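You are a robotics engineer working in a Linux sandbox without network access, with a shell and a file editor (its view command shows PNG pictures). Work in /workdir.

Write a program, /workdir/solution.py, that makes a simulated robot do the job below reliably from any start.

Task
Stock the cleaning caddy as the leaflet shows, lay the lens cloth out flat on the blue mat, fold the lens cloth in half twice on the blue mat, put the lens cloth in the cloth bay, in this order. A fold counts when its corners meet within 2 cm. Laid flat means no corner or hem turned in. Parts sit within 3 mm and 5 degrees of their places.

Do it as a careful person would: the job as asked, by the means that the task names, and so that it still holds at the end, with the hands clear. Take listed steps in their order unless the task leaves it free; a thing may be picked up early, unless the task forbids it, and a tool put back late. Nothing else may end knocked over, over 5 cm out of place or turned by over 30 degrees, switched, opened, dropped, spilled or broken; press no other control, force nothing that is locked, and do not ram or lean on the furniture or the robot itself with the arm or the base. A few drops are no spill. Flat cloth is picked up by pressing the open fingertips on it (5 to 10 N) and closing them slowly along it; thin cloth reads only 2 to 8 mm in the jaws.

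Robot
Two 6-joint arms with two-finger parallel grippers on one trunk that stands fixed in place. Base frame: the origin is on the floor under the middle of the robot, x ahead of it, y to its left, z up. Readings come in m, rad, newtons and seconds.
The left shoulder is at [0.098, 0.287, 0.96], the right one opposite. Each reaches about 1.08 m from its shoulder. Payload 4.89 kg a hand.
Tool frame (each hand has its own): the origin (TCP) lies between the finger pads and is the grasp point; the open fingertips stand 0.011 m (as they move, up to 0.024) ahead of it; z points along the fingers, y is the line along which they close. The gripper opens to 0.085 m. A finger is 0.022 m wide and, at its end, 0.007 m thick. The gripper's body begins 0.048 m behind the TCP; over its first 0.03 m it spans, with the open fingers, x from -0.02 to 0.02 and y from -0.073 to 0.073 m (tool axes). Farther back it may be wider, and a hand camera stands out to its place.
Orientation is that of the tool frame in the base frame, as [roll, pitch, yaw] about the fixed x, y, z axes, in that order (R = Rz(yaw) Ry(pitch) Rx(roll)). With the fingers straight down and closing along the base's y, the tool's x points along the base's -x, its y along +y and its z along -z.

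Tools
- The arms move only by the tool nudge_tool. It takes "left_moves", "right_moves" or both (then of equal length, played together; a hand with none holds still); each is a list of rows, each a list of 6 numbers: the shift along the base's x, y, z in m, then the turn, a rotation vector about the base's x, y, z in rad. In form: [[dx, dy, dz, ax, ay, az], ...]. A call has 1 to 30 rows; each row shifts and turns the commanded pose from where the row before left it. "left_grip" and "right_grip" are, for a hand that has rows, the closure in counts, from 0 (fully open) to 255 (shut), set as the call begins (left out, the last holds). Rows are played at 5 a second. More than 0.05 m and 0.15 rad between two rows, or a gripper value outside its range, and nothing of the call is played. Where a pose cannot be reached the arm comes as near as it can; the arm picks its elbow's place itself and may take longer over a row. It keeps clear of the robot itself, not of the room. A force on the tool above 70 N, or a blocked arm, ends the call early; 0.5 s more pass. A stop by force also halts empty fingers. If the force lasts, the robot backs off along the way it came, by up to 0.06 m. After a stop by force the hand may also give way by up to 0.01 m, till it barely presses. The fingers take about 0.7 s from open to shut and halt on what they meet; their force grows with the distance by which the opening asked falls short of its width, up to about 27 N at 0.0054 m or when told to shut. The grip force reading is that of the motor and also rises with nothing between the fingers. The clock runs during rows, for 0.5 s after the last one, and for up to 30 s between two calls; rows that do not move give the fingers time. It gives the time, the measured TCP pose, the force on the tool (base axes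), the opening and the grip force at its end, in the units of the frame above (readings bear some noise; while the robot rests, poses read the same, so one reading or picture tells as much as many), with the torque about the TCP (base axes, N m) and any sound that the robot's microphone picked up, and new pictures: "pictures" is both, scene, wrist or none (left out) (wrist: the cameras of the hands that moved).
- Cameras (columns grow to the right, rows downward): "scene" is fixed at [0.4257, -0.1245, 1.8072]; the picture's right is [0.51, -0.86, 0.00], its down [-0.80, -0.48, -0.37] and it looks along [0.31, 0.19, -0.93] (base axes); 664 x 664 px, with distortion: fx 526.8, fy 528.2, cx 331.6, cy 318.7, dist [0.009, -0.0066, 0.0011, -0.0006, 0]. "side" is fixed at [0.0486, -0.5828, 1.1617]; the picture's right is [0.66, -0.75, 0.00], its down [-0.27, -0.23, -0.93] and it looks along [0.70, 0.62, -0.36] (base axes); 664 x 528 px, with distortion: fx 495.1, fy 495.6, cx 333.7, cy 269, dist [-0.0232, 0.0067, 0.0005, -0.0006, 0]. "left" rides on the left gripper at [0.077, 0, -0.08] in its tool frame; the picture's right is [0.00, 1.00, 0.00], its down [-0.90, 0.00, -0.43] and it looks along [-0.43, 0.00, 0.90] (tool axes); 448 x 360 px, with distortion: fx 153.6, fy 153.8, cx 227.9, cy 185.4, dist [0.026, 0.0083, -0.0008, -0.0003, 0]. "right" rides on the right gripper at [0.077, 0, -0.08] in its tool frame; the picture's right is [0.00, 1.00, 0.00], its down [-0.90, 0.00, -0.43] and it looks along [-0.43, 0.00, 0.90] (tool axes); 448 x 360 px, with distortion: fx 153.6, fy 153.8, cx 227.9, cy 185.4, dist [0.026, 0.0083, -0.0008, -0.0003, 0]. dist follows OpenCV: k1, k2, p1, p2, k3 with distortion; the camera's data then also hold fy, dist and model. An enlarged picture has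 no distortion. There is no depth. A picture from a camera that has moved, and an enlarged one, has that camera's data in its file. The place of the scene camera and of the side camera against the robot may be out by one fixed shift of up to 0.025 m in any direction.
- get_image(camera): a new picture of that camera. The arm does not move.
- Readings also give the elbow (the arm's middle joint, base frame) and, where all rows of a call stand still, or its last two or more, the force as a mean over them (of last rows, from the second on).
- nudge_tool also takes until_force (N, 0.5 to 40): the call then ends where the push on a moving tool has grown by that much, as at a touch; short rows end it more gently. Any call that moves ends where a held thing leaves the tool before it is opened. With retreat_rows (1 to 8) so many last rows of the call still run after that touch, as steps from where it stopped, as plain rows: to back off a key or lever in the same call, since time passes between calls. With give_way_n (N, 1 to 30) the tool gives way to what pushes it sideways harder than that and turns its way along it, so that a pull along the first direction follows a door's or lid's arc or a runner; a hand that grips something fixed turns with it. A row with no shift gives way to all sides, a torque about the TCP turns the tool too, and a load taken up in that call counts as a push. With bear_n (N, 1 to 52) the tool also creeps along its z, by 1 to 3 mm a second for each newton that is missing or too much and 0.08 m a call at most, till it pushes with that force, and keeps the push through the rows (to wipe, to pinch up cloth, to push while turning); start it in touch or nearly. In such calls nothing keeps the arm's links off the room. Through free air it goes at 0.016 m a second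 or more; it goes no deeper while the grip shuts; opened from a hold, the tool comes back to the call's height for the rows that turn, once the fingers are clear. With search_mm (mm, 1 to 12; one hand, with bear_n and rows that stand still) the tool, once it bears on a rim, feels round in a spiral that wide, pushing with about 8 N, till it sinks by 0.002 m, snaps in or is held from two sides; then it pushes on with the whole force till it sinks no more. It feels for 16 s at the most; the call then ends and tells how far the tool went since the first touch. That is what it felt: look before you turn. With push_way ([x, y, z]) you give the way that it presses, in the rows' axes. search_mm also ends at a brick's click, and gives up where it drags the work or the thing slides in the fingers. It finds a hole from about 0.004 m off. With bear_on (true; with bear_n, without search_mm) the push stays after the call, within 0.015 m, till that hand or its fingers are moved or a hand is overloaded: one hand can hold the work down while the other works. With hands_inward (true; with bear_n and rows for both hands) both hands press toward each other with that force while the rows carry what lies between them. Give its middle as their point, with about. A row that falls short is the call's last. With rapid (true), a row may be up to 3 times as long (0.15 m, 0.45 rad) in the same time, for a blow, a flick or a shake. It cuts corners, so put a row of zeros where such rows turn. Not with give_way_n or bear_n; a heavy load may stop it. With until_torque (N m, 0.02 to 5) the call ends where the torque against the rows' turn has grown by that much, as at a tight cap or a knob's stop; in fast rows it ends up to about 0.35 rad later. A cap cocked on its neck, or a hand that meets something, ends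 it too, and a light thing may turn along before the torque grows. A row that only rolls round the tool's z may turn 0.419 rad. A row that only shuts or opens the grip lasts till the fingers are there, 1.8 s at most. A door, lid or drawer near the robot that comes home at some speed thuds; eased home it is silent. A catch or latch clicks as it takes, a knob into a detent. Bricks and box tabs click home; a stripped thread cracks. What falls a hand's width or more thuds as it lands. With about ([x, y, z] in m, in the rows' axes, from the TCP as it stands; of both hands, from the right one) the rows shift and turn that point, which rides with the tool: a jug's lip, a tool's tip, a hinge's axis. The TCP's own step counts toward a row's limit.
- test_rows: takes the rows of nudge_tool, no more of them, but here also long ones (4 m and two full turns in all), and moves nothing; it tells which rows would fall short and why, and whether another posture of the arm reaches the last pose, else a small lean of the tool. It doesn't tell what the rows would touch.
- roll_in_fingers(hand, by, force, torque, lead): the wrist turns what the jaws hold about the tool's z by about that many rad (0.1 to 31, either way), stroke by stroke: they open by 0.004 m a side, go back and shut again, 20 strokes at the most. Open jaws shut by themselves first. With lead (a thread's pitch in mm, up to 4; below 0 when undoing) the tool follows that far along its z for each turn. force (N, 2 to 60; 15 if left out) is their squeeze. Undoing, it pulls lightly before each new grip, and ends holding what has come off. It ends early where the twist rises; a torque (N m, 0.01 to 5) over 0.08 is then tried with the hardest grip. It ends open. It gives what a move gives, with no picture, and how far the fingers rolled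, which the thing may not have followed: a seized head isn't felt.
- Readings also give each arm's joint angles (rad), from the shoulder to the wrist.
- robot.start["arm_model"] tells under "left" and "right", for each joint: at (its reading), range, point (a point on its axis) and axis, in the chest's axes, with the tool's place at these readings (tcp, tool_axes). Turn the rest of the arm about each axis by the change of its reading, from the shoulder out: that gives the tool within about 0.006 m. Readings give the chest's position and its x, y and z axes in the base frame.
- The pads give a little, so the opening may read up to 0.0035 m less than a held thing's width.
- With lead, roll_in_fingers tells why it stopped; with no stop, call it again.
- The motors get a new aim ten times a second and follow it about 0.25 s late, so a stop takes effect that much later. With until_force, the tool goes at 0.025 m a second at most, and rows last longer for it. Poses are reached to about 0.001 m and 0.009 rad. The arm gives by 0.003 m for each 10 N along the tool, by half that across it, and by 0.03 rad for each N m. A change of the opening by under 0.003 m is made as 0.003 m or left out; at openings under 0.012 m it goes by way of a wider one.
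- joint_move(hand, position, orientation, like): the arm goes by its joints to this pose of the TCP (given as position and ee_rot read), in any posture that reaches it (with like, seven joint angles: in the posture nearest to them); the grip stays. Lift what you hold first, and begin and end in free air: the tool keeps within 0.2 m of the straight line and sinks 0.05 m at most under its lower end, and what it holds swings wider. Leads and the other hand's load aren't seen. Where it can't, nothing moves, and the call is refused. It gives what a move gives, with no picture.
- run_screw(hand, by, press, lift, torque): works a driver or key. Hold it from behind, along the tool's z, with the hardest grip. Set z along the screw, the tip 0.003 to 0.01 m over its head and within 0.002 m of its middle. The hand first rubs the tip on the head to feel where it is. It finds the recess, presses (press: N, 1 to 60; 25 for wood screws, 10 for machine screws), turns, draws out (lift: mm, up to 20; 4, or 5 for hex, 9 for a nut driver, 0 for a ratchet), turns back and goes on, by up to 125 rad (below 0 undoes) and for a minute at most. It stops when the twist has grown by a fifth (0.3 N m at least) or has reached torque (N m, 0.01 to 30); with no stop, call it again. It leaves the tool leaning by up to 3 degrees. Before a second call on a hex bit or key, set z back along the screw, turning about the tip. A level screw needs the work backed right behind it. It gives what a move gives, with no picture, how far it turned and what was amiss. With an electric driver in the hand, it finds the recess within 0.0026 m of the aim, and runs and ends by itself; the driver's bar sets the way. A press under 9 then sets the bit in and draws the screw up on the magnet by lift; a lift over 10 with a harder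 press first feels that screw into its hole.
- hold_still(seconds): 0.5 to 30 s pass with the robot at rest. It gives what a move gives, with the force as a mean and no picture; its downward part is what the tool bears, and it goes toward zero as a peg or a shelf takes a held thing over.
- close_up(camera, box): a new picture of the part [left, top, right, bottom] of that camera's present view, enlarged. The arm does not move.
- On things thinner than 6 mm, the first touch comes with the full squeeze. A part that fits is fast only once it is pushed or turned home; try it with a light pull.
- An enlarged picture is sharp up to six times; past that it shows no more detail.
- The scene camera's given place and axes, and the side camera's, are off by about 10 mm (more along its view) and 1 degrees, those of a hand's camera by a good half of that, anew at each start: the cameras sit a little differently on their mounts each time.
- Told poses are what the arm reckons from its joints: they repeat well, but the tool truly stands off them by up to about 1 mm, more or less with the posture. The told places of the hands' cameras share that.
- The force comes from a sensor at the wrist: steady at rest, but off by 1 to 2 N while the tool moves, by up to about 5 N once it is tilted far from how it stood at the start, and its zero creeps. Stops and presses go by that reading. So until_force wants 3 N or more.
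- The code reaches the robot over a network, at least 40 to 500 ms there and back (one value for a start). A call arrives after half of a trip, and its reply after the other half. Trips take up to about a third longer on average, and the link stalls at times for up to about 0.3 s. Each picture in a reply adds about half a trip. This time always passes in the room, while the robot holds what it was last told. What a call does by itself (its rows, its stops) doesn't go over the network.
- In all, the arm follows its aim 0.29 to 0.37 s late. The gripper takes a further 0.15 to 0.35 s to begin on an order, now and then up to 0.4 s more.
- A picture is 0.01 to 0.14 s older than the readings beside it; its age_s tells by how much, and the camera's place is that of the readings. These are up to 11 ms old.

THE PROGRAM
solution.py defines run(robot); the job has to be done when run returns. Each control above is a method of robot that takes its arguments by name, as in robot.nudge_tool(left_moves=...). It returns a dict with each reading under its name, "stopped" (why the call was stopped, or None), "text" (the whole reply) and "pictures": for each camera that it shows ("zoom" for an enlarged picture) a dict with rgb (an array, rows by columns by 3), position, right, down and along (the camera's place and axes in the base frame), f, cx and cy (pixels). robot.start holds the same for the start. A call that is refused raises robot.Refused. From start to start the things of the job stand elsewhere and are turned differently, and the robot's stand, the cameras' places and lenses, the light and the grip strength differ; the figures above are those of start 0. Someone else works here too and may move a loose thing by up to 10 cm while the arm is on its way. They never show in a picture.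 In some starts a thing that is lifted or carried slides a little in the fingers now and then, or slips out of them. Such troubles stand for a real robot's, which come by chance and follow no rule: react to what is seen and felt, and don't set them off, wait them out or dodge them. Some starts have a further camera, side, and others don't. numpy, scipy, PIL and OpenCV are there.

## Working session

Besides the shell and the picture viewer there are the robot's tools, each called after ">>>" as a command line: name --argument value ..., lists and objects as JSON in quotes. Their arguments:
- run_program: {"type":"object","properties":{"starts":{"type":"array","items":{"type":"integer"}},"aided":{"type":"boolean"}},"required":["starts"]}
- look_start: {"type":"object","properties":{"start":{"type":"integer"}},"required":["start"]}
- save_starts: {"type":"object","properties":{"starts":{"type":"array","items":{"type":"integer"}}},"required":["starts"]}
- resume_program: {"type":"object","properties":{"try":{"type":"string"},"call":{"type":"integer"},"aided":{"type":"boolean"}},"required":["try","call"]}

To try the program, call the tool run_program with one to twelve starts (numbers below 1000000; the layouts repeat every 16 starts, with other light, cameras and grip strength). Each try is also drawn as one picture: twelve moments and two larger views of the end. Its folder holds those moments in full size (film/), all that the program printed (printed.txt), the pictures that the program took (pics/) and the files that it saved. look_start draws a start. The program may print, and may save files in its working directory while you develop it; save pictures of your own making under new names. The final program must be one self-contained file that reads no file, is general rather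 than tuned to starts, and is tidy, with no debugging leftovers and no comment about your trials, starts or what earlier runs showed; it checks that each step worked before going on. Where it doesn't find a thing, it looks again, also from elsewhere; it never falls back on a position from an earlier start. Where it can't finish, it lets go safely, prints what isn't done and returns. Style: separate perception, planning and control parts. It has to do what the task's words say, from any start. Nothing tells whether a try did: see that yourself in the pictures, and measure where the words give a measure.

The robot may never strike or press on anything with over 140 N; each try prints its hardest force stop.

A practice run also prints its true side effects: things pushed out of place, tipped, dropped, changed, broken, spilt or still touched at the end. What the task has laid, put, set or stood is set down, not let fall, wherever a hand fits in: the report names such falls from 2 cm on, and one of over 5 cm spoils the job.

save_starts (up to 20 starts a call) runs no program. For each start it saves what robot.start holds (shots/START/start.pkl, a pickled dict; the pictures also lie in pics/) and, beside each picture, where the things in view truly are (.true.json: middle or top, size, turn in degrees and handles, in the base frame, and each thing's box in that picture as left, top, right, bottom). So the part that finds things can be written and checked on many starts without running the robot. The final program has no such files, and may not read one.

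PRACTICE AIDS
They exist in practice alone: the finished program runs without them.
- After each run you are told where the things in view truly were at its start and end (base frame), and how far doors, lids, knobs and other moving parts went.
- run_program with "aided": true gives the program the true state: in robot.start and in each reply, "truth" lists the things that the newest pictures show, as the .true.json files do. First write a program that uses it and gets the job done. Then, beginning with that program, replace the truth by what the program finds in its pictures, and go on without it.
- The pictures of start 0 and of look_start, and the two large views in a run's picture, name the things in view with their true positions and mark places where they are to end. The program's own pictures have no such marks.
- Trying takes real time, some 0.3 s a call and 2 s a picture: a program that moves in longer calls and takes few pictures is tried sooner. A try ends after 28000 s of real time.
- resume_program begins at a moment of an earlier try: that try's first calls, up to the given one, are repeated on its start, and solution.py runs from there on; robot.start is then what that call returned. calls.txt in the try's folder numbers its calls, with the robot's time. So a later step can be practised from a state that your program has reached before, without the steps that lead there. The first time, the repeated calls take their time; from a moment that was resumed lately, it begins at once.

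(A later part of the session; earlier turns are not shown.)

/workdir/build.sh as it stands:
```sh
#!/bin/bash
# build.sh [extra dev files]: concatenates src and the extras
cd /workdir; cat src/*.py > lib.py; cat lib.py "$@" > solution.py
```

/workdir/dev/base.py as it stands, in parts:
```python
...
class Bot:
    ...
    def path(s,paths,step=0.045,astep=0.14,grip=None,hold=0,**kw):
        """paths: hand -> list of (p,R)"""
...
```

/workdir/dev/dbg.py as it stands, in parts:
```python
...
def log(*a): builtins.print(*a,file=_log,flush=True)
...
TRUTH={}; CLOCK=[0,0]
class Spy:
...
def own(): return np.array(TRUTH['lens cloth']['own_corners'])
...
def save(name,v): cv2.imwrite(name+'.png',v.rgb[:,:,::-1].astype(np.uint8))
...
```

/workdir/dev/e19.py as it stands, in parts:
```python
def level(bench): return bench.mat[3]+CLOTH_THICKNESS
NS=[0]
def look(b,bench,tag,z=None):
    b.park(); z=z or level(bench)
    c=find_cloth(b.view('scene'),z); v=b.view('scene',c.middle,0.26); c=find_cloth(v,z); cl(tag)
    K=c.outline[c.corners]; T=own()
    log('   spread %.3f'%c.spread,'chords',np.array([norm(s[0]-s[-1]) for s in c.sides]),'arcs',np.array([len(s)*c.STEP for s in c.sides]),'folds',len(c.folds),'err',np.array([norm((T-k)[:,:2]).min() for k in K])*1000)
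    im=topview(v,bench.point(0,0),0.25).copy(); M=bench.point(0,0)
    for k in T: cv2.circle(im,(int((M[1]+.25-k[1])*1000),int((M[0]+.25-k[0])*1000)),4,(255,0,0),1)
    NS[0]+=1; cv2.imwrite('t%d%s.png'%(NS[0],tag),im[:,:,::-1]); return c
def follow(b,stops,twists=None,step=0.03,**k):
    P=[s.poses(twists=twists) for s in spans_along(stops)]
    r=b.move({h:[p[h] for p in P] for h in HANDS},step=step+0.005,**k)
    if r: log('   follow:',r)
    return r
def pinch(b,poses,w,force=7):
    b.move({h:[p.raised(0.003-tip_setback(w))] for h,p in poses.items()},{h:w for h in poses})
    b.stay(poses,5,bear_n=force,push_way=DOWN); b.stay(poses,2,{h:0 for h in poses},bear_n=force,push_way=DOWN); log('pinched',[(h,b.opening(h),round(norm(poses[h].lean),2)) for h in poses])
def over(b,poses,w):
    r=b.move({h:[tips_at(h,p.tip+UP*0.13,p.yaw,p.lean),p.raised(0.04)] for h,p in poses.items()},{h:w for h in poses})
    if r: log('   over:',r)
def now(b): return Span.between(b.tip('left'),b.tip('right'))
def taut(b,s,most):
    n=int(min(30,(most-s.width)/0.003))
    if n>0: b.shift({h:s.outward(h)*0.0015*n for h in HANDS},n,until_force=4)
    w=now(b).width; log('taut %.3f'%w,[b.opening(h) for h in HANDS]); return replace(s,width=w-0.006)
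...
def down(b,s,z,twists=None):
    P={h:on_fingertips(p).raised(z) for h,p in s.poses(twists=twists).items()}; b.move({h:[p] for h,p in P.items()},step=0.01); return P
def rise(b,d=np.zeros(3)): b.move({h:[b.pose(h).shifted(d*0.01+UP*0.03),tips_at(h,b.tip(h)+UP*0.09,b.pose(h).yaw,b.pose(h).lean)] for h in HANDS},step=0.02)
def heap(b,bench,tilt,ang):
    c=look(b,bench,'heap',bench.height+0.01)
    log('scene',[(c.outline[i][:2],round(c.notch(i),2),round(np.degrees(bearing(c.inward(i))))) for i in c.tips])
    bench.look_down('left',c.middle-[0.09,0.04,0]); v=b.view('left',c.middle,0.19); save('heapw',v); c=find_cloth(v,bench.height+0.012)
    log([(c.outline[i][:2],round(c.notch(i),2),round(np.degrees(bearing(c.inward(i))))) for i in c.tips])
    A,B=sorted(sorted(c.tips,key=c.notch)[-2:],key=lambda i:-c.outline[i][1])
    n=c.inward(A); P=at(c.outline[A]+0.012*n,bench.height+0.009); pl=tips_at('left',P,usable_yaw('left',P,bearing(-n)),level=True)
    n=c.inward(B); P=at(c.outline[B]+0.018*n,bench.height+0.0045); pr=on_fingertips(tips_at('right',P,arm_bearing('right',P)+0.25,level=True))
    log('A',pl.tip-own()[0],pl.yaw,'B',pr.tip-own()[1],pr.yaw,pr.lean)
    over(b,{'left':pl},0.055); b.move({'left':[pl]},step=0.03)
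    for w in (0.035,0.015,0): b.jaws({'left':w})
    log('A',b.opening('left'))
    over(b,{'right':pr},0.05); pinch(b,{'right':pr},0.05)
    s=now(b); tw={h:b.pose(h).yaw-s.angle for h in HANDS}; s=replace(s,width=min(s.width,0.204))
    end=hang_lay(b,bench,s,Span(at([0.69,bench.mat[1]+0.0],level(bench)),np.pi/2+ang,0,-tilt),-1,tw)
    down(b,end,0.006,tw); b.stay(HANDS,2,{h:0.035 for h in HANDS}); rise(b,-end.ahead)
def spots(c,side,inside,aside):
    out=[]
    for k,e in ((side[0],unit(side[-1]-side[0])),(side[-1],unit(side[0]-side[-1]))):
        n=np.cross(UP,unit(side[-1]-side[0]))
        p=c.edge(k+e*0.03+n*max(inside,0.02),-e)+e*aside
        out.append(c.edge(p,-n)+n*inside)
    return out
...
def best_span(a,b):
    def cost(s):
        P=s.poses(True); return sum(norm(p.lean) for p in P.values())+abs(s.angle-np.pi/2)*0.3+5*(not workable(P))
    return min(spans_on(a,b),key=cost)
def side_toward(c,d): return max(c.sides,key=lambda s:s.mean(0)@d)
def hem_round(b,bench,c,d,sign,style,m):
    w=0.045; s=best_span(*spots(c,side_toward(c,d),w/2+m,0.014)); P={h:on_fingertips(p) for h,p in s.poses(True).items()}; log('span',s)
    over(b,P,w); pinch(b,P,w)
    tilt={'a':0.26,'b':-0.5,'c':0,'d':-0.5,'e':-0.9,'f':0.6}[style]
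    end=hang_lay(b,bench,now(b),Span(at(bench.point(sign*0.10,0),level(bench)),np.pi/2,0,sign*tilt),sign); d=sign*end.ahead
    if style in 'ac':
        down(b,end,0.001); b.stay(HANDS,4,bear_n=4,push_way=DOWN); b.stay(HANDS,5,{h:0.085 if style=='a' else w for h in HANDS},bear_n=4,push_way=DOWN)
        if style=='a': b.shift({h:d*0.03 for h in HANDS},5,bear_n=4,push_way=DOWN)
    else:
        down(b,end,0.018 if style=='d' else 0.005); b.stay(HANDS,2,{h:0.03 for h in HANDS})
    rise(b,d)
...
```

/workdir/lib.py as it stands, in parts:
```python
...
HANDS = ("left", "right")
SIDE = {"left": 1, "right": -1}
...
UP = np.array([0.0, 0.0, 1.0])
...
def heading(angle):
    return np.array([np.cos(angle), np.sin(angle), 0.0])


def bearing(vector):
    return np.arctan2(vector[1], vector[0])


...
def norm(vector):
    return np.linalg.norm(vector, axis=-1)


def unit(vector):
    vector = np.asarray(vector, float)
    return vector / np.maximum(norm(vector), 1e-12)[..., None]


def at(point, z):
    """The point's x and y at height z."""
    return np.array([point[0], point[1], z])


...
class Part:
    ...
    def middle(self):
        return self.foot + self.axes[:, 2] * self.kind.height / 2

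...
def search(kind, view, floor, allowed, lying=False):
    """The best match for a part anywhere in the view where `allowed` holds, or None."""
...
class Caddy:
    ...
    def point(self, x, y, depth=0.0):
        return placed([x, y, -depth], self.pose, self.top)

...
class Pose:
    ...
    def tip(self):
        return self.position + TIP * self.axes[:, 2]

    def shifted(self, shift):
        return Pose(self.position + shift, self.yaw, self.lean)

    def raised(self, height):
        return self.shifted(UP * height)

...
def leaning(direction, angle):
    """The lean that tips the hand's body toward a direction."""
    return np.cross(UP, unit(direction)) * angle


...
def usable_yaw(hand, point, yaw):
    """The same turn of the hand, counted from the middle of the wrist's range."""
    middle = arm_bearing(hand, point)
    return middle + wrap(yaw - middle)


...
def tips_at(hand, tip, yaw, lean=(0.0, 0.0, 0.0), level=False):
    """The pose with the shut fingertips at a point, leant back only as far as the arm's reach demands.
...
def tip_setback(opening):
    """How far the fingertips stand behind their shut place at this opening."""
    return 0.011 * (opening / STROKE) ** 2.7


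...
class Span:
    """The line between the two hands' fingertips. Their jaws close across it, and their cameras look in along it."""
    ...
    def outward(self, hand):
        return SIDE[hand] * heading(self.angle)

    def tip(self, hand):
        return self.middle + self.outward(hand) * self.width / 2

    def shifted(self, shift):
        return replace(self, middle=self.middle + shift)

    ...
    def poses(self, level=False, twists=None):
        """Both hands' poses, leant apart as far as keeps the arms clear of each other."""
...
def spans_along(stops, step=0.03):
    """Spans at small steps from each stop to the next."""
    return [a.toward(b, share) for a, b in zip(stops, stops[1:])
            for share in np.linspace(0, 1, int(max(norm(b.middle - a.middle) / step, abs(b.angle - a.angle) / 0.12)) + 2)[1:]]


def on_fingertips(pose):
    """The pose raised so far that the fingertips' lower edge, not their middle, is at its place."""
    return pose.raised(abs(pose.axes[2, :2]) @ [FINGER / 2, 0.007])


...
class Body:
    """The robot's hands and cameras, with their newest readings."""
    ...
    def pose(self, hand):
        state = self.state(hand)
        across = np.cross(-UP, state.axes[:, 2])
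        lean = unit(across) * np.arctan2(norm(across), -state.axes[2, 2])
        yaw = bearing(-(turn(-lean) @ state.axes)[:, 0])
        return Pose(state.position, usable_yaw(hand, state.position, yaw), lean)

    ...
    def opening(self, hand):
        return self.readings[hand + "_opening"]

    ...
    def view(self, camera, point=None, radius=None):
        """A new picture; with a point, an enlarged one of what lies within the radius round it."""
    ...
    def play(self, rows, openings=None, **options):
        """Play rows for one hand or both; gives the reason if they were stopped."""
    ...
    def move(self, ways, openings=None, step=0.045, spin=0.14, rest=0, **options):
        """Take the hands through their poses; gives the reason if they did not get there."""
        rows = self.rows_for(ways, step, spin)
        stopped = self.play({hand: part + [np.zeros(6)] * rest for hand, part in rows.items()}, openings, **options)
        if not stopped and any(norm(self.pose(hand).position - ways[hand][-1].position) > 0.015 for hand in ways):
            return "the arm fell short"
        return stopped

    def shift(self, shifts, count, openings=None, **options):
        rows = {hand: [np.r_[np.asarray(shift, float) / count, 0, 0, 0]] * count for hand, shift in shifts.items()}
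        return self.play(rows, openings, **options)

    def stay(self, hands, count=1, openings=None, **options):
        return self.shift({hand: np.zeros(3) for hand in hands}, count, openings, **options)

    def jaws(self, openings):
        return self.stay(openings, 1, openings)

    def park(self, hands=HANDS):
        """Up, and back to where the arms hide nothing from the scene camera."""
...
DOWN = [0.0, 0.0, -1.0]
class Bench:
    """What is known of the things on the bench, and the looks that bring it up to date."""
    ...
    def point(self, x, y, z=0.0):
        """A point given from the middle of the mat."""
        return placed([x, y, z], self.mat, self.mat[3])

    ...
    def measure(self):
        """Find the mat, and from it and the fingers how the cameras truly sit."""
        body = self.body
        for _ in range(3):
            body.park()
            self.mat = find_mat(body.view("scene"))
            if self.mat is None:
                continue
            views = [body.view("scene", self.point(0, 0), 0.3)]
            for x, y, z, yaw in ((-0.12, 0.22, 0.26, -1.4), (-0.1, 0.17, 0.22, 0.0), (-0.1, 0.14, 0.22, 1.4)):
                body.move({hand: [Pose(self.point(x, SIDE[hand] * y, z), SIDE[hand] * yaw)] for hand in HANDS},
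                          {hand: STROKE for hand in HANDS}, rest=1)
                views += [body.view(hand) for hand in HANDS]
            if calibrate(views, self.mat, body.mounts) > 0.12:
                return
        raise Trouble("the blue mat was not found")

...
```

View /workdir/v/a.png

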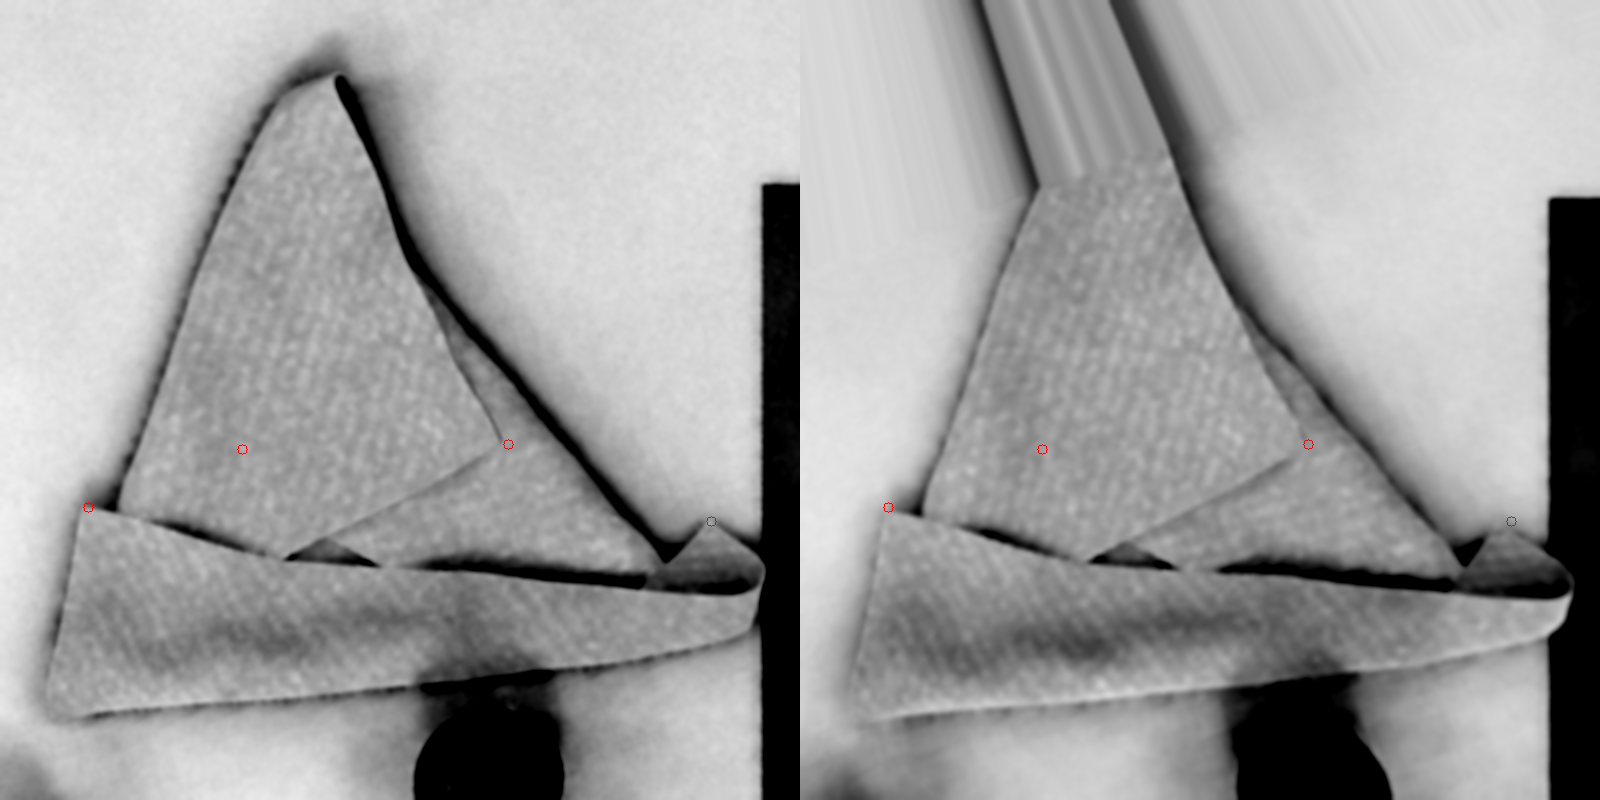

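```bash
cd /workdir && python3 - <<'EOF'
s=open('dev/e19.py').read()
open('dev/cb.py','w').write(s[:s.index('def heap(')]+s[s.index('def spots('):s.index('def hem_round(')])
EOF
cat > dev/e20.py <<'EOF'
def wpic(b,h,tag):
    NS[0]+=1; save('w%d%s'%(NS[0],tag),b.view(h,b.tip(h),0.05))
def slide(b,bench,shift,force):
    A,B=own()[:2]; P=at(A+0.58*(B-A)+[-0.035,0,0],0.757); p=tips_at('left',P,0.0,level=True)
    over(b,{'left':p},0.085); b.move({'left':[p.raised(-0.008)]},step=0.02); b.stay(['left'],5,bear_n=force,push_way=DOWN); log('slide z',b.tip('left'),b.force('left'))
    b.shift({'left':shift},14,bear_n=force,push_way=DOWN); log('slid',b.tip('left'),b.force('left')); b.move({'left':[b.pose('left').raised(0.05)]})
def squeeze(b,h,K,n,depth,z,w,press=0):
    P=at(K+heading(n)*(depth-0.011),z); yaw=min((usable_yaw(h,P,n+k) for k in (0,np.pi)),key=lambda y:abs(y+SIDE[h]*1.2))
    p=on_fingertips(tips_at(h,P,yaw,level=True)); over(b,{h:p},w); b.move({h:[p.raised(0.003-tip_setback(w) if press else 0)]},step=0.02); wpic(b,h,'open')
    if press:
        b.stay([h],4,bear_n=press,push_way=DOWN); b.stay([h],2,{h:0},bear_n=press,push_way=DOWN)
    else:
        for u in (w-0.02,w-0.04,0):
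            if u==0 or u>0.012: b.jaws({h:u})
    b.move({h:[b.pose(h).raised(0.025)]},step=0.02); wpic(b,h,'up'); log('squeezed',h,b.opening(h),'yaw',yaw,'lean',norm(p.lean)); return yaw-n
def whip(b,s,tw,mode):
    if mode=='shake':
        for _ in range(2): b.play({h:[[0.06,0,0,0,0,0],[-0.12,0,0,0,0,0],[0.12,0,0,0,0,0],[-0.06,0,0,0,0,0]] for h in HANDS},rapid=True)
    if mode=='bounce':
        b.play({h:[[0,0,0.1,0,0,0],[0]*6,[0,0,-0.1,0,0,0],[0]*6]*2 for h in HANDS},rapid=True)
    if mode=='tilt':
        w=s.width; T={h:s.middle+SIDE[h]*w/2*(heading(s.angle)*np.cos(0.9)+UP*np.sin(0.9))+UP*0.04 for h in HANDS}; P=s.poses(twists=tw)
        b.move({h:[tips_at(h,T[h],P[h].yaw,leaning(s.outward(h),0.5)),P[h]] for h in HANDS},step=0.03)
def lay2(b,bench,yaws,width,end,sign,mode='',length=0.29,most=0.31):
    s=now(b); tw0={h:b.pose(h).yaw-s.angle for h in HANDS}; tw={h:yaws[h]-end.angle for h in HANDS}
    top=Span(at([bench.mat[0]-0.03,end.middle[1]],level(bench)+length+0.045),end.angle,width); stops=spans_along([s,s.shifted(UP*0.08),top]); N=len(stops)
    P=[x.poses(twists={h:tw0[h]+(tw[h]-tw0[h])*(k+1)/N for h in HANDS}) for k,x in enumerate(stops)]; log(b.move({h:[p[h] for p in P] for h in HANDS},step=0.035,until_force=None) if 0 else b.move({h:[p[h] for p in P] for h in HANDS},step=0.035))
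    top=taut(b,top,most); whip(b,top,tw,mode); end=replace(end,width=top.width); d=sign*end.ahead; flat=replace(end,tilt=0)
    follow(b,[top,flat.shifted(-d*(length+0.03)+UP*(length+0.03)),flat.shifted(-d*length+UP*(length-0.025)),end.shifted(-d*0.05+UP*0.04),end.shifted(-d*0.005+UP*0.02)],tw)
    down(b,end,0.004,tw); wpic(b,'left','down'); b.stay(HANDS,2,{h:0.03 for h in HANDS}); rise(b,d*2)
def edge_round(b,bench,c,kind,inner,tilt):
    C=own(); K=C[[0,3]]; w=0.045; e=unit((K[1]-K[0])*[1,1,0]); n=np.cross(e,UP); n*=np.sign(n@(C.mean(0)-K[0])); z=level(bench)
    s=best_span(at(K[0]+e*0.014+n*(inner-w/2),z),at(K[1]-e*0.014+n*(inner-w/2),z)); P={h:on_fingertips(p) for h,p in s.poses(True).items()}
    over(b,P,w); pinch(b,P,w); wpic(b,'left','edge'); b.move({h:[b.pose(h).raised(0.03)] for h in HANDS},step=0.02); wpic(b,'left','edgeup'); wpic(b,'right','edgeup'); log([b.opening(h) for h in HANDS])
    lay2(b,bench,{'left':-np.pi/2,'right':np.pi/2},now(b).width-0.004,Span(at(bench.point(-0.125,0),z),np.pi/2,0,-tilt),-1)
def run(robot):
    robot=Spy(robot); b=Body(robot); bench=Bench(b); n=int(os.getcwd().split('start')[-1]); M=TRUTH['blue mat']['top']; bench.mat=np.array([M[0],M[1],0,M[2]])
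    force,second,par,mode,inner,tilt=VAR[n]; log(VAR[n]); b.park(); look(b,bench,'heap'); fl=0.740
    if force: slide(b,bench,[-0.03,-0.25,0],force); look(b,bench,'slid'); fl=0.742
    C=own(); rot=bearing(C[1]-C[0])-np.radians(-91.3); end=Span(at([0.69,bench.mat[1]],level(bench)),np.pi/2,0,-0.8)
    if second=='D':
        r=squeeze(b,'right',C[3],np.radians(72)+rot,0.018,C[3][2]+par,0.055); l=squeeze(b,'left',C[0],np.radians(-124)+rot,0.022,C[0][2]-0.007,0.055)
        yaws={'left':usable_yaw('left',end.middle,l-0.785),'right':usable_yaw('right',end.middle,r+0.785)}; width=0.2
    else:
        l=squeeze(b,'left',C[0],np.radians(-124)+rot,0.022,C[0][2]-0.007,0.055)
        if second=='B': r=squeeze(b,'right',C[1],np.pi+rot,par,fl,0.032,3); width=0.2
        else: r=squeeze(b,'right',C[1],np.pi+rot+0.6,0.026,fl+0.0045,0.05,7); width=0.2
        yaws={'left':b.pose('left').yaw+0.7,'right':b.pose('right').yaw-(0.7 if second=='B' else 0)}
    log('yaws',yaws); lay2(b,bench,yaws,width,end,-1,mode); c=look(b,bench,'r1'+second)
    edge_round(b,bench,c,'par',inner,tilt); look(b,bench,'r2')
VAR={14:(0,'B',.009,'',.037,.5),30:(0,'B',.013,'tilt',.030,.5),46:(6,'B',.011,'shake',.022,.5),62:(3,'B',.015,'bounce',.015,.5),
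     78:(6,'D',-.002,'',.037,.8),94:(9,'D',-.006,'shake',.030,.8),110:(4,'D',-.010,'',.022,.8),126:(6,'D',-.004,'bounce',.030,.2),
     142:(0,'b',0,'tilt',.030,.8),158:(0,'b',0,'shake',.022,.8),174:(0,'b',0,'bounce',.037,.2),190:(6,'b',0,'tilt',.026,.5)}
EOF
./build.sh dev/dbg.py dev/cb.py dev/e20.py
```

```text
(no output)
```

>>> run_program --starts '[14,30,46,62,78,94,110,126,142,158,174,190]' --aided true

```text
start 14: the program ran to its end; ended at 107 s after 50 calls; force stops 0; side effects: none; picture: runs/025_start14/film.png
truly, at the start (base frame, m): cleaning caddy middle [0.79, -0.414, 0.755], turned 96.0 degrees; lens cleaner bottle middle [0.714, 0.153, 0.786], turned -45.0 degrees; rinse bottle middle [0.643, 0.147, 0.786], turned -80.0 degrees; air blower middle [0.799, 0.206, 0.801], turned -88.0 degrees; swab tube middle [0.646, 0.393, 0.782], turned -19.0 degrees; lens brush middle [0.775, 0.454, 0.787], turned 88.0 degrees; loupe middle [0.757, 0.372, 0.767], turned 134.0 degrees; lens tissue pack middle [0.684, 0.22, 0.776], turned -158.0 degrees; lens cloth middle [0.906, 0.259, 0.747], its own corners [[0.894, 0.351, 0.756], [0.889, 0.133, 0.741], [0.914, 0.297, 0.744], [0.916, 0.204, 0.757]], 35% lying open; blue mat top [0.818, -0.075, 0.742], turned -90.0 degrees; cloth bay top [0.855, -0.406, 0.744], turned 96.0 degrees
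truly, at the end (base frame, m): cleaning caddy middle [0.79, -0.414, 0.755], turned 96.0 degrees; lens cleaner bottle middle [0.714, 0.153, 0.786], turned -45.0 degrees; rinse bottle middle [0.643, 0.146, 0.786], turned -80.0 degrees; air blower middle [0.799, 0.206, 0.801], turned -88.0 degrees; swab tube middle [0.646, 0.393, 0.782], turned -19.0 degrees; lens brush middle [0.775, 0.454, 0.787], turned 88.0 degrees; loupe middle [0.757, 0.372, 0.767], turned 134.0 degrees; lens tissue pack middle [0.684, 0.22, 0.776], turned -158.0 degrees; lens cloth middle [0.791, -0.18, 0.756], its own corners [[0.778, -0.034, 0.745], [0.775, -0.237, 0.758], [0.952, -0.172, 0.743], [0.704, -0.196, 0.746]], 37% lying open; blue mat top [0.818, -0.075, 0.742], turned -90.0 degrees; cloth bay top [0.855, -0.406, 0.744], turned 96.0 degrees

start 30: the program ran to its end; ended at 107 s after 51 calls; force stops 0; side effects: none; picture: runs/025_start30/film.png
truly, at the start (base frame, m): cleaning caddy middle [0.79, -0.413, 0.755], turned 96.0 degrees; lens cleaner bottle middle [0.713, 0.153, 0.786], turned -45.0 degrees; rinse bottle middle [0.643, 0.147, 0.786], turned -80.0 degrees; air blower middle [0.799, 0.206, 0.801], turned -88.0 degrees; swab tube middle [0.646, 0.393, 0.782], turned -19.0 degrees; lens brush middle [0.775, 0.454, 0.787], turned 88.0 degrees; loupe middle [0.757, 0.372, 0.767], turned 134.0 degrees; lens tissue pack middle [0.684, 0.22, 0.776], turned -158.0 degrees; lens cloth middle [0.906, 0.26, 0.747], its own corners [[0.894, 0.352, 0.756], [0.889, 0.134, 0.741], [0.914, 0.298, 0.744], [0.916, 0.205, 0.757]], 35% lying open; blue mat top [0.818, -0.075, 0.742], turned -90.0 degrees; cloth bay top [0.855, -0.406, 0.744], turned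 96.0 degrees
truly, at the end (base frame, m): cleaning caddy middle [0.79, -0.413, 0.755], turned 96.0 degrees; lens cleaner bottle middle [0.713, 0.153, 0.786], turned -45.0 degrees; rinse bottle middle [0.643, 0.147, 0.786], turned -80.0 degrees; air blower middle [0.799, 0.206, 0.801], turned -88.0 degrees; swab tube middle [0.646, 0.393, 0.782], turned -19.0 degrees; lens brush middle [0.775, 0.454, 0.787], turned 88.0 degrees; loupe middle [0.757, 0.372, 0.767], turned 134.0 degrees; lens tissue pack middle [0.684, 0.22, 0.776], turned -158.0 degrees; lens cloth middle [0.748, -0.088, 0.752], its own corners [[0.654, 0.004, 0.743], [0.927, -0.083, 0.743], [0.767, -0.257, 0.75], [0.681, -0.142, 0.752]], 51% lying open; blue mat top [0.818, -0.075, 0.742], turned -90.0 degrees; cloth bay top [0.855, -0.406, 0.744], turned 96.0 degrees

start 46: the program ran to its end; ended at 129 s after 60 calls; force stops 0; side effects: none; picture: runs/025_start46/film.png
truly, at the start (base frame, m): cleaning caddy middle [0.79, -0.414, 0.755], turned 96.0 degrees; lens cleaner bottle middle [0.714, 0.153, 0.786], turned -45.0 degrees; rinse bottle middle [0.643, 0.147, 0.786], turned -80.0 degrees; air blower middle [0.799, 0.206, 0.801], turned -88.0 degrees; swab tube middle [0.646, 0.393, 0.782], turned -19.0 degrees; lens brush middle [0.775, 0.454, 0.787], turned 88.0 degrees; loupe middle [0.757, 0.372, 0.767], turned 134.0 degrees; lens tissue pack middle [0.684, 0.22, 0.776], turned -158.0 degrees; lens cloth middle [0.906, 0.259, 0.747], its own corners [[0.894, 0.351, 0.756], [0.889, 0.133, 0.741], [0.914, 0.297, 0.744], [0.916, 0.204, 0.757]], 35% lying open; blue mat top [0.818, -0.075, 0.742], turned -90.0 degrees; cloth bay top [0.855, -0.406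, 0.744], turned 96.0 degrees
truly, at the end (base frame, m): cleaning caddy middle [0.79, -0.414, 0.755], turned 96.0 degrees; lens cleaner bottle middle [0.714, 0.153, 0.786], turned -45.0 degrees; rinse bottle middle [0.643, 0.147, 0.786], turned -80.0 degrees; air blower middle [0.799, 0.206, 0.801], turned -88.0 degrees; swab tube middle [0.646, 0.393, 0.782], turned -19.0 degrees; lens brush middle [0.775, 0.454, 0.787], turned 88.0 degrees; loupe middle [0.757, 0.372, 0.767], turned 134.0 degrees; lens tissue pack middle [0.684, 0.22, 0.776], turned -158.0 degrees; lens cloth middle [0.725, -0.095, 0.754], its own corners [[0.701, -0.006, 0.752], [0.751, -0.234, 0.752], [0.751, -0.088, 0.767], [0.694, -0.121, 0.773]], 29% lying open; blue mat top [0.818, -0.075, 0.742], turned -90.0 degrees; cloth bay top [0.855, -0.406, 0.744], turned 96.0 degrees

start 62: the program ran to its end; ended at 115 s after 59 calls; force stops 0; side effects: none; picture: runs/025_start62/film.png
truly, at the start (base frame, m): cleaning caddy middle [0.79, -0.413, 0.755], turned 96.0 degrees; lens cleaner bottle middle [0.713, 0.153, 0.786], turned -45.0 degrees; rinse bottle middle [0.643, 0.147, 0.786], turned -80.0 degrees; air blower middle [0.799, 0.206, 0.801], turned -88.0 degrees; swab tube middle [0.646, 0.393, 0.782], turned -19.0 degrees; lens brush middle [0.775, 0.454, 0.787], turned 88.0 degrees; loupe middle [0.757, 0.372, 0.767], turned 134.0 degrees; lens tissue pack middle [0.684, 0.22, 0.776], turned -158.0 degrees; lens cloth middle [0.906, 0.26, 0.747], its own corners [[0.894, 0.352, 0.756], [0.889, 0.134, 0.741], [0.914, 0.298, 0.744], [0.916, 0.205, 0.757]], 35% lying open; blue mat top [0.818, -0.075, 0.742], turned -90.0 degrees; cloth bay top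 [0.855, -0.406, 0.744], turned 96.0 degrees
truly, at the end (base frame, m): cleaning caddy middle [0.79, -0.413, 0.755], turned 96.0 degrees; lens cleaner bottle middle [0.713, 0.153, 0.786], turned -45.0 degrees; rinse bottle middle [0.643, 0.147, 0.786], turned -80.0 degrees; air blower middle [0.799, 0.206, 0.801], turned -88.0 degrees; swab tube middle [0.646, 0.393, 0.782], turned -19.0 degrees; lens brush middle [0.775, 0.454, 0.787], turned 88.0 degrees; loupe middle [0.757, 0.372, 0.767], turned 134.0 degrees; lens tissue pack middle [0.684, 0.22, 0.776], turned -158.0 degrees; lens cloth middle [0.821, -0.078, 0.743], its own corners [[0.667, 0.082, 0.743], [0.667, -0.218, 0.745], [0.963, -0.228, 0.743], [0.967, 0.071, 0.743]], 100% lying open; blue mat top [0.818, -0.075, 0.742], turned -90.0 degrees; cloth bay top [0.855, -0.406, 0.744], turned 96.0 degrees

start 78: the program ran to its end; ended at 115 s after 60 calls; force stops 0; side effects: none; picture: runs/025_start78/film.png
truly, at the start (base frame, m): cleaning caddy middle [0.79, -0.414, 0.755], turned 96.0 degrees; lens cleaner bottle middle [0.714, 0.153, 0.786], turned -45.0 degrees; rinse bottle middle [0.643, 0.147, 0.786], turned -80.0 degrees; air blower middle [0.799, 0.206, 0.801], turned -88.0 degrees; swab tube middle [0.646, 0.393, 0.782], turned -19.0 degrees; lens brush middle [0.775, 0.454, 0.787], turned 88.0 degrees; loupe middle [0.757, 0.372, 0.767], turned 134.0 degrees; lens tissue pack middle [0.684, 0.22, 0.776], turned -158.0 degrees; lens cloth middle [0.906, 0.259, 0.747], its own corners [[0.894, 0.351, 0.756], [0.889, 0.133, 0.741], [0.914, 0.297, 0.744], [0.916, 0.204, 0.757]], 35% lying open; blue mat top [0.818, -0.075, 0.742], turned -90.0 degrees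; cloth bay top [0.855, -0.406, 0.744], turned 96.0 degrees
truly, at the end (base frame, m): cleaning caddy middle [0.79, -0.414, 0.755], turned 96.0 degrees; lens cleaner bottle middle [0.714, 0.153, 0.786], turned -45.0 degrees; rinse bottle middle [0.643, 0.147, 0.786], turned -80.0 degrees; air blower middle [0.799, 0.206, 0.801], turned -88.0 degrees; swab tube middle [0.646, 0.393, 0.782], turned -19.0 degrees; lens brush middle [0.775, 0.454, 0.787], turned 88.0 degrees; loupe middle [0.757, 0.372, 0.767], turned 134.0 degrees; lens tissue pack middle [0.684, 0.22, 0.776], turned -158.0 degrees; lens cloth middle [0.764, 0.086, 0.76], its own corners [[0.796, 0.117, 0.742], [0.795, 0.042, 0.776], [0.744, 0.091, 0.755], [0.788, 0.118, 0.748]], 21% lying open; blue mat top [0.818, -0.075, 0.742], turned -90.0 degrees; cloth bay top [0.855, -0.406, 0.744], turned 96.0 degrees

start 94: the program ran to its end; ended at 116 s after 61 calls; force stops 0; side effects: none; picture: runs/025_start94/film.png
truly, at the start (base frame, m): cleaning caddy middle [0.79, -0.414, 0.755], turned 96.0 degrees; lens cleaner bottle middle [0.714, 0.153, 0.786], turned -45.0 degrees; rinse bottle middle [0.643, 0.147, 0.786], turned -80.0 degrees; air blower middle [0.799, 0.206, 0.801], turned -88.0 degrees; swab tube middle [0.646, 0.393, 0.782], turned -19.0 degrees; lens brush middle [0.775, 0.454, 0.787], turned 88.0 degrees; loupe middle [0.757, 0.372, 0.767], turned 134.0 degrees; lens tissue pack middle [0.684, 0.22, 0.776], turned -158.0 degrees; lens cloth middle [0.906, 0.259, 0.747], its own corners [[0.894, 0.351, 0.756], [0.889, 0.133, 0.741], [0.914, 0.297, 0.744], [0.916, 0.204, 0.757]], 35% lying open; blue mat top [0.818, -0.075, 0.742], turned -90.0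 degrees; cloth bay top [0.855, -0.406, 0.744], turned 96.0 degrees
truly, at the end (base frame, m): cleaning caddy middle [0.79, -0.414, 0.755], turned 96.0 degrees; lens cleaner bottle middle [0.714, 0.153, 0.786], turned -45.0 degrees; rinse bottle middle [0.643, 0.147, 0.786], turned -80.0 degrees; air blower middle [0.787, 0.128, 0.764], turned -9.0 degrees; swab tube middle [0.646, 0.393, 0.782], turned -19.0 degrees; lens brush middle [0.775, 0.454, 0.787], turned 88.0 degrees; loupe middle [0.757, 0.372, 0.767], turned 134.0 degrees; lens tissue pack middle [0.684, 0.22, 0.776], turned -158.0 degrees; lens cloth middle [0.845, -0.239, 0.761], its own corners [[0.926, -0.194, 0.743], [0.808, -0.232, 0.743], [0.951, -0.226, 0.743], [0.671, -0.211, 0.743]], 27% lying open; blue mat top [0.818, -0.075, 0.742], turned -90.0 degrees; cloth bay top [0.855, -0.406, 0.744], turned 96.0 degrees

start 110: the program ran to its end; ended at 112 s after 59 calls; force stops 0; side effects: none; picture: runs/025_start110/film.png
truly, at the start (base frame, m): cleaning caddy middle [0.79, -0.414, 0.755], turned 96.0 degrees; lens cleaner bottle middle [0.714, 0.153, 0.786], turned -45.0 degrees; rinse bottle middle [0.643, 0.147, 0.786], turned -80.0 degrees; air blower middle [0.799, 0.206, 0.801], turned -88.0 degrees; swab tube middle [0.646, 0.393, 0.782], turned -19.0 degrees; lens brush middle [0.775, 0.454, 0.787], turned 88.0 degrees; loupe middle [0.757, 0.372, 0.767], turned 134.0 degrees; lens tissue pack middle [0.684, 0.22, 0.776], turned -158.0 degrees; lens cloth middle [0.906, 0.259, 0.747], its own corners [[0.894, 0.351, 0.756], [0.889, 0.133, 0.741], [0.914, 0.297, 0.744], [0.916, 0.204, 0.757]], 35% lying open; blue mat top [0.818, -0.075, 0.742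], turned -90.0 degrees; cloth bay top [0.855, -0.406, 0.744], turned 96.0 degrees
truly, at the end (base frame, m): cleaning caddy middle [0.79, -0.414, 0.755], turned 96.0 degrees; lens cleaner bottle middle [0.714, 0.153, 0.786], turned -45.0 degrees; rinse bottle middle [0.643, 0.147, 0.786], turned -80.0 degrees; air blower middle [0.731, 0.249, 0.764], turned -121.0 degrees; swab tube middle [0.646, 0.393, 0.782], turned -19.0 degrees; lens brush middle [0.775, 0.454, 0.787], turned 88.0 degrees; loupe middle [0.757, 0.372, 0.767], turned 134.0 degrees; lens tissue pack middle [0.684, 0.221, 0.776], turned -157.0 degrees; lens cloth middle [0.724, -0.021, 0.755], its own corners [[0.686, -0.192, 0.756], [0.825, 0.047, 0.746], [0.693, -0.05, 0.746], [0.661, 0.054, 0.747]], 25% lying open; blue mat top [0.818, -0.075, 0.742], turned -90.0 degrees; cloth bay top [0.855, -0.406, 0.744], turned 96.0 degrees

start 126: the program ran to its end; ended at 121 s after 60 calls; force stops 0; side effects: none; picture: runs/025_start126/film.png
truly, at the start (base frame, m): cleaning caddy middle [0.79, -0.414, 0.755], turned 96.0 degrees; lens cleaner bottle middle [0.714, 0.153, 0.786], turned -45.0 degrees; rinse bottle middle [0.643, 0.147, 0.786], turned -80.0 degrees; air blower middle [0.799, 0.206, 0.801], turned -88.0 degrees; swab tube middle [0.646, 0.393, 0.782], turned -19.0 degrees; lens brush middle [0.775, 0.454, 0.787], turned 88.0 degrees; loupe middle [0.757, 0.372, 0.767], turned 134.0 degrees; lens tissue pack middle [0.684, 0.22, 0.776], turned -158.0 degrees; lens cloth middle [0.906, 0.259, 0.747], its own corners [[0.894, 0.351, 0.756], [0.889, 0.133, 0.741], [0.914, 0.297, 0.744], [0.916, 0.204, 0.757]], 35% lying open; blue mat top [0.818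, -0.075, 0.742], turned -90.0 degrees; cloth bay top [0.855, -0.406, 0.744], turned 96.0 degrees
truly, at the end (base frame, m): cleaning caddy middle [0.79, -0.414, 0.755], turned 96.0 degrees; lens cleaner bottle middle [0.714, 0.153, 0.786], turned -45.0 degrees; rinse bottle middle [0.643, 0.147, 0.786], turned -80.0 degrees; air blower middle [0.799, 0.206, 0.801], turned -88.0 degrees; swab tube middle [0.646, 0.393, 0.782], turned -19.0 degrees; lens brush middle [0.775, 0.454, 0.787], turned 88.0 degrees; loupe middle [0.757, 0.372, 0.767], turned 134.0 degrees; lens tissue pack middle [0.684, 0.22, 0.776], turned -158.0 degrees; lens cloth middle [0.772, -0.08, 0.75], its own corners [[0.688, -0.11, 0.755], [0.941, -0.183, 0.745], [0.831, 0.071, 0.743], [0.689, -0.048, 0.785]], 58% lying open; blue mat top [0.818, -0.075, 0.742], turned -90.0 degrees; cloth bay top [0.855, -0.406, 0.744], turned 96.0 degrees

start 142: the program ran to its end; ended at 98 s after 51 calls; force stops 0; side effects: none; picture: runs/025_start142/film.png
truly, at the start (base frame, m): cleaning caddy middle [0.79, -0.414, 0.755], turned 96.0 degrees; lens cleaner bottle middle [0.714, 0.153, 0.786], turned -45.0 degrees; rinse bottle middle [0.643, 0.147, 0.786], turned -80.0 degrees; air blower middle [0.799, 0.206, 0.801], turned -88.0 degrees; swab tube middle [0.646, 0.393, 0.782], turned -19.0 degrees; lens brush middle [0.775, 0.454, 0.787], turned 88.0 degrees; loupe middle [0.757, 0.372, 0.767], turned 134.0 degrees; lens tissue pack middle [0.684, 0.22, 0.776], turned -158.0 degrees; lens cloth middle [0.906, 0.259, 0.747], its own corners [[0.894, 0.351, 0.756], [0.889, 0.133, 0.741], [0.914, 0.297, 0.744], [0.916, 0.204, 0.757]], 35% lying open; blue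 mat top [0.818, -0.075, 0.742], turned -90.0 degrees; cloth bay top [0.855, -0.406, 0.744], turned 96.0 degrees
truly, at the end (base frame, m): cleaning caddy middle [0.79, -0.414, 0.755], turned 96.0 degrees; lens cleaner bottle middle [0.714, 0.153, 0.786], turned -45.0 degrees; rinse bottle middle [0.643, 0.147, 0.786], turned -80.0 degrees; air blower middle [0.799, 0.206, 0.801], turned -88.0 degrees; swab tube middle [0.646, 0.393, 0.782], turned -19.0 degrees; lens brush middle [0.775, 0.454, 0.787], turned 88.0 degrees; loupe middle [0.757, 0.372, 0.767], turned 134.0 degrees; lens tissue pack middle [0.684, 0.22, 0.776], turned -158.0 degrees; lens cloth middle [0.859, 0.056, 0.757], its own corners [[0.865, 0.125, 0.743], [0.912, -0.019, 0.747], [0.936, 0.081, 0.743], [0.698, 0.087, 0.743]], 33% lying open; blue mat top [0.818, -0.075, 0.742], turned -90.0 degrees; cloth bay top [0.855, -0.406, 0.744], turned 96.0 degrees

start 158: the program ran to its end; ended at 100 s after 52 calls; force stops 0; side effects: none; picture: runs/025_start158/film.png
truly, at the start (base frame, m): cleaning caddy middle [0.79, -0.414, 0.755], turned 96.0 degrees; lens cleaner bottle middle [0.714, 0.153, 0.786], turned -45.0 degrees; rinse bottle middle [0.643, 0.147, 0.786], turned -80.0 degrees; air blower middle [0.799, 0.206, 0.801], turned -88.0 degrees; swab tube middle [0.646, 0.393, 0.782], turned -19.0 degrees; lens brush middle [0.775, 0.454, 0.787], turned 88.0 degrees; loupe middle [0.757, 0.372, 0.767], turned 134.0 degrees; lens tissue pack middle [0.684, 0.22, 0.776], turned -158.0 degrees; lens cloth middle [0.906, 0.259, 0.747], its own corners [[0.894, 0.351, 0.756], [0.889, 0.133, 0.741], [0.914, 0.297, 0.744], [0.916, 0.204, 0.757]], 35%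 lying open; blue mat top [0.818, -0.075, 0.742], turned -90.0 degrees; cloth bay top [0.855, -0.406, 0.744], turned 96.0 degrees
truly, at the end (base frame, m): cleaning caddy middle [0.79, -0.414, 0.755], turned 96.0 degrees; lens cleaner bottle middle [0.714, 0.153, 0.786], turned -45.0 degrees; rinse bottle middle [0.643, 0.147, 0.786], turned -80.0 degrees; air blower middle [0.799, 0.206, 0.801], turned -88.0 degrees; swab tube middle [0.646, 0.393, 0.782], turned -19.0 degrees; lens brush middle [0.775, 0.454, 0.787], turned 88.0 degrees; loupe middle [0.757, 0.372, 0.767], turned 134.0 degrees; lens tissue pack middle [0.684, 0.22, 0.776], turned -158.0 degrees; lens cloth middle [0.798, -0.038, 0.755], its own corners [[0.849, 0.048, 0.754], [0.918, -0.006, 0.749], [0.928, -0.059, 0.755], [0.678, -0.141, 0.743]], 38% lying open; blue mat top [0.818, -0.075, 0.742], turned -90.0 degrees; cloth bay top [0.855, -0.406, 0.744], turned 96.0 degrees

start 174: the program ran to its end; ended at 103 s after 51 calls; force stops 0; side effects: none; picture: runs/025_start174/film.png
truly, at the start (base frame, m): cleaning caddy middle [0.79, -0.414, 0.755], turned 96.0 degrees; lens cleaner bottle middle [0.714, 0.153, 0.786], turned -45.0 degrees; rinse bottle middle [0.643, 0.147, 0.786], turned -80.0 degrees; air blower middle [0.799, 0.206, 0.801], turned -88.0 degrees; swab tube middle [0.646, 0.393, 0.782], turned -19.0 degrees; lens brush middle [0.775, 0.454, 0.787], turned 88.0 degrees; loupe middle [0.757, 0.372, 0.767], turned 134.0 degrees; lens tissue pack middle [0.684, 0.22, 0.776], turned -158.0 degrees; lens cloth middle [0.906, 0.259, 0.747], its own corners [[0.894, 0.351, 0.756], [0.889, 0.133, 0.741], [0.914, 0.297, 0.744], [0.916,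 0.204, 0.757]], 35% lying open; blue mat top [0.818, -0.075, 0.742], turned -90.0 degrees; cloth bay top [0.855, -0.406, 0.744], turned 96.0 degrees
truly, at the end (base frame, m): cleaning caddy middle [0.79, -0.414, 0.755], turned 96.0 degrees; lens cleaner bottle middle [0.714, 0.153, 0.786], turned -45.0 degrees; rinse bottle middle [0.643, 0.147, 0.786], turned -80.0 degrees; air blower middle [0.799, 0.206, 0.801], turned -88.0 degrees; swab tube middle [0.646, 0.393, 0.782], turned -19.0 degrees; lens brush middle [0.775, 0.454, 0.787], turned 88.0 degrees; loupe middle [0.757, 0.372, 0.767], turned 134.0 degrees; lens tissue pack middle [0.684, 0.22, 0.776], turned -158.0 degrees; lens cloth middle [0.865, 0.015, 0.753], its own corners [[0.659, 0.013, 0.762], [0.942, 0.061, 0.744], [0.855, -0.02, 0.743], [0.928, -0.033, 0.764]], 33% lying open; blue mat top [0.818, -0.075, 0.742], turned -90.0 degrees; cloth bay top [0.855, -0.406, 0.744], turned 96.0 degrees

start 190: the program ran to its end; ended at 107 s after 59 calls; force stops 0; side effects: none; picture: runs/025_start190/film.png
truly, at the start (base frame, m): cleaning caddy middle [0.79, -0.414, 0.755], turned 96.0 degrees; lens cleaner bottle middle [0.714, 0.153, 0.786], turned -45.0 degrees; rinse bottle middle [0.643, 0.147, 0.786], turned -80.0 degrees; air blower middle [0.799, 0.206, 0.801], turned -88.0 degrees; swab tube middle [0.646, 0.393, 0.782], turned -19.0 degrees; lens brush middle [0.775, 0.454, 0.787], turned 88.0 degrees; loupe middle [0.757, 0.372, 0.767], turned 134.0 degrees; lens tissue pack middle [0.684, 0.22, 0.776], turned -158.0 degrees; lens cloth middle [0.906, 0.259, 0.747], its own corners [[0.894, 0.351, 0.756], [0.889, 0.133, 0.741], [0.914, 0.297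, 0.744], [0.916, 0.204, 0.757]], 35% lying open; blue mat top [0.818, -0.075, 0.742], turned -90.0 degrees; cloth bay top [0.855, -0.406, 0.744], turned 96.0 degrees
truly, at the end (base frame, m): cleaning caddy middle [0.79, -0.414, 0.755], turned 96.0 degrees; lens cleaner bottle middle [0.714, 0.153, 0.786], turned -45.0 degrees; rinse bottle middle [0.643, 0.147, 0.786], turned -80.0 degrees; air blower middle [0.799, 0.206, 0.801], turned -88.0 degrees; swab tube middle [0.646, 0.393, 0.782], turned -19.0 degrees; lens brush middle [0.775, 0.454, 0.787], turned 88.0 degrees; loupe middle [0.757, 0.372, 0.767], turned 134.0 degrees; lens tissue pack middle [0.684, 0.22, 0.776], turned -158.0 degrees; lens cloth middle [0.826, -0.045, 0.752], its own corners [[0.792, -0.034, 0.743], [1.002, -0.027, 0.743], [0.898, -0.108, 0.743], [0.669, -0.129, 0.743]], 51% lying open; blue mat top [0.818, -0.075, 0.742], turned -90.0 degrees; cloth bay top [0.855, -0.406, 0.744], turned 96.0 degrees
```

```bash
cd /workdir; S="14 30 46 62 78 94 110 126 142 158 174 190"; for s in $S; do echo $s $(head -1 runs/025_start$s/log.txt) $(grep ' cloth ' runs/025_start$s/log.txt | awk '{print $(NF-1)}') '|' $(grep -E 'squeezed|taut|pinched' runs/025_start$s/log.txt| sed 's/yaw.*//; s/np.float64//g; s/squeezed//'); done; python3 - <<'EOF'
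import glob,re,cv2,numpy as np,os
rows=[]
for s in "14 30 46 62 78 94 110 126 142 158 174 190".split():
    fs=sorted(glob.glob(f'runs/025_start{s}/t[0-9]*.png'),key=lambda f:int(re.search(r'/t(\d+)',f)[1]))[-3:]; ims=[]
    for f in fs:
        i=cv2.resize(cv2.imread(f),(250,250),interpolation=cv2.INTER_AREA); cv2.putText(i,s+' '+os.path.basename(f)[1:-4],(3,14),0,0.45,(255,0,255),1); ims.append(i)
    rows.append(np.hstack(ims))
cv2.imwrite('v/a.png',np.hstack([np.vstack(rows[:6]),np.vstack(rows[6:])]))
EOF
```

```text
14 (0, 'B', 0.009, '', 0.037, 0.5) 0.35 0.35 0.37 | left 0.0032 right 0.0006 taut 0.289 [0.0029, 0.0] pinched [('left', 0.0, (0.28)), ('right', 0.0032, (0.0))] taut 0.227 [0.0, 0.0026]
30 (0, 'B', 0.013, 'tilt', 0.03, 0.5) 0.35 0.69 0.51 | left 0.0045 right 0.0015 taut 0.280 [0.0027, 0.0013] pinched [('left', 0.0035, (0.16)), ('right', 0.0027, (0.16))] taut 0.127 [0.0032, 0.0027]
46 (6, 'B', 0.011, 'shake', 0.022, 0.5) 0.35 0.28 0.31 0.29 | left 0.0043 right 0.0 taut 0.290 [0.0043, 0.0] pinched [('left', 0.0079, (0.16)), ('right', 0.004, (0.16))] taut 0.113 [0.0043, 0.0032]
62 (3, 'B', 0.015, 'bounce', 0.015, 0.5) 0.35 0.36 1.0 1.0 | left 0.0024 right 0.0015 taut 0.283 [0.002, 0.0015] pinched [('left', 0.0, (0.24)), ('right', 0.0, (0.04))] taut 0.309 [0.0, 0.0]
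78 (6, 'D', -0.002, '', 0.037, 0.8) 0.35 0.24 0.23 0.21 | right 0.0 left 0.0029 taut 0.290 [0.0025, 0.0] pinched [('left', 0.023, (0.4)), ('right', 0.0076, (0.4))] taut 0.018 [0.005, 0.005]
94 (9, 'D', -0.006, 'shake', 0.03, 0.8) 0.35 0.24 0.27 0.27 | right 0.0016 left 0.0 taut 0.290 [0.0, 0.0016] pinched [('left', 0.0, (0.0)), ('right', 0.0, (0.0))] taut 0.307 [0.0, 0.0]
110 (4, 'D', -0.01, '', 0.022, 0.8) 0.35 0.3 0.25 0.25 | right 0.0025 left 0.0086 taut 0.290 [0.0, 0.0025] pinched [('left', 0.0036, (0.16)), ('right', 0.0022, (0.16))] taut 0.243 [0.0032, 0.0014]
126 (6, 'D', -0.004, 'bounce', 0.03, 0.2) 0.35 0.27 0.38 0.58 | right 0.0007 left 0.005 taut 0.234 [0.005, 0.0] pinched [('left', 0.0058, (0.32)), ('right', 0.005, (0.32))] taut 0.067 [0.0022, 0.0043]
142 (0, 'b', 0, 'tilt', 0.03, 0.8) 0.35 0.81 0.33 | left 0.0026 right 0.0023 taut 0.219 [0.0026, 0.0023] pinched [('left', 0.0023, (0.32)), ('right', 0.0, (0.12))] taut 0.308 [0.0023, 0.0]
158 (0, 'b', 0, 'shake', 0.022, 0.8) 0.35 0.7 0.38 | left 0.0024 right 0.0017 taut 0.234 [0.0024, 0.0017] pinched [('left', 0.0027, (0.2)), ('right', 0.0014, (0.2))] taut 0.120 [0.0024, 0.0014]
174 (0, 'b', 0, 'bounce', 0.037, 0.2) 0.35 0.64 0.33 | left 0.0027 right 0.0023 taut 0.228 [0.0027, 0.0023] pinched [('left', 0.0023, (0.08)), ('right', 0.0, (0.08))] taut 0.216 [0.0023, 0.0]
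190 (6, 'b', 0, 'tilt', 0.026, 0.5) 0.35 0.28 0.38 0.51 | left 0.004 right 0.0 taut 0.291 [0.004, 0.0] pinched [('left', 0.0032, (0.2)), ('right', 0.0097, (0.2))] taut 0.081 [0.0029, 0.0097]
```

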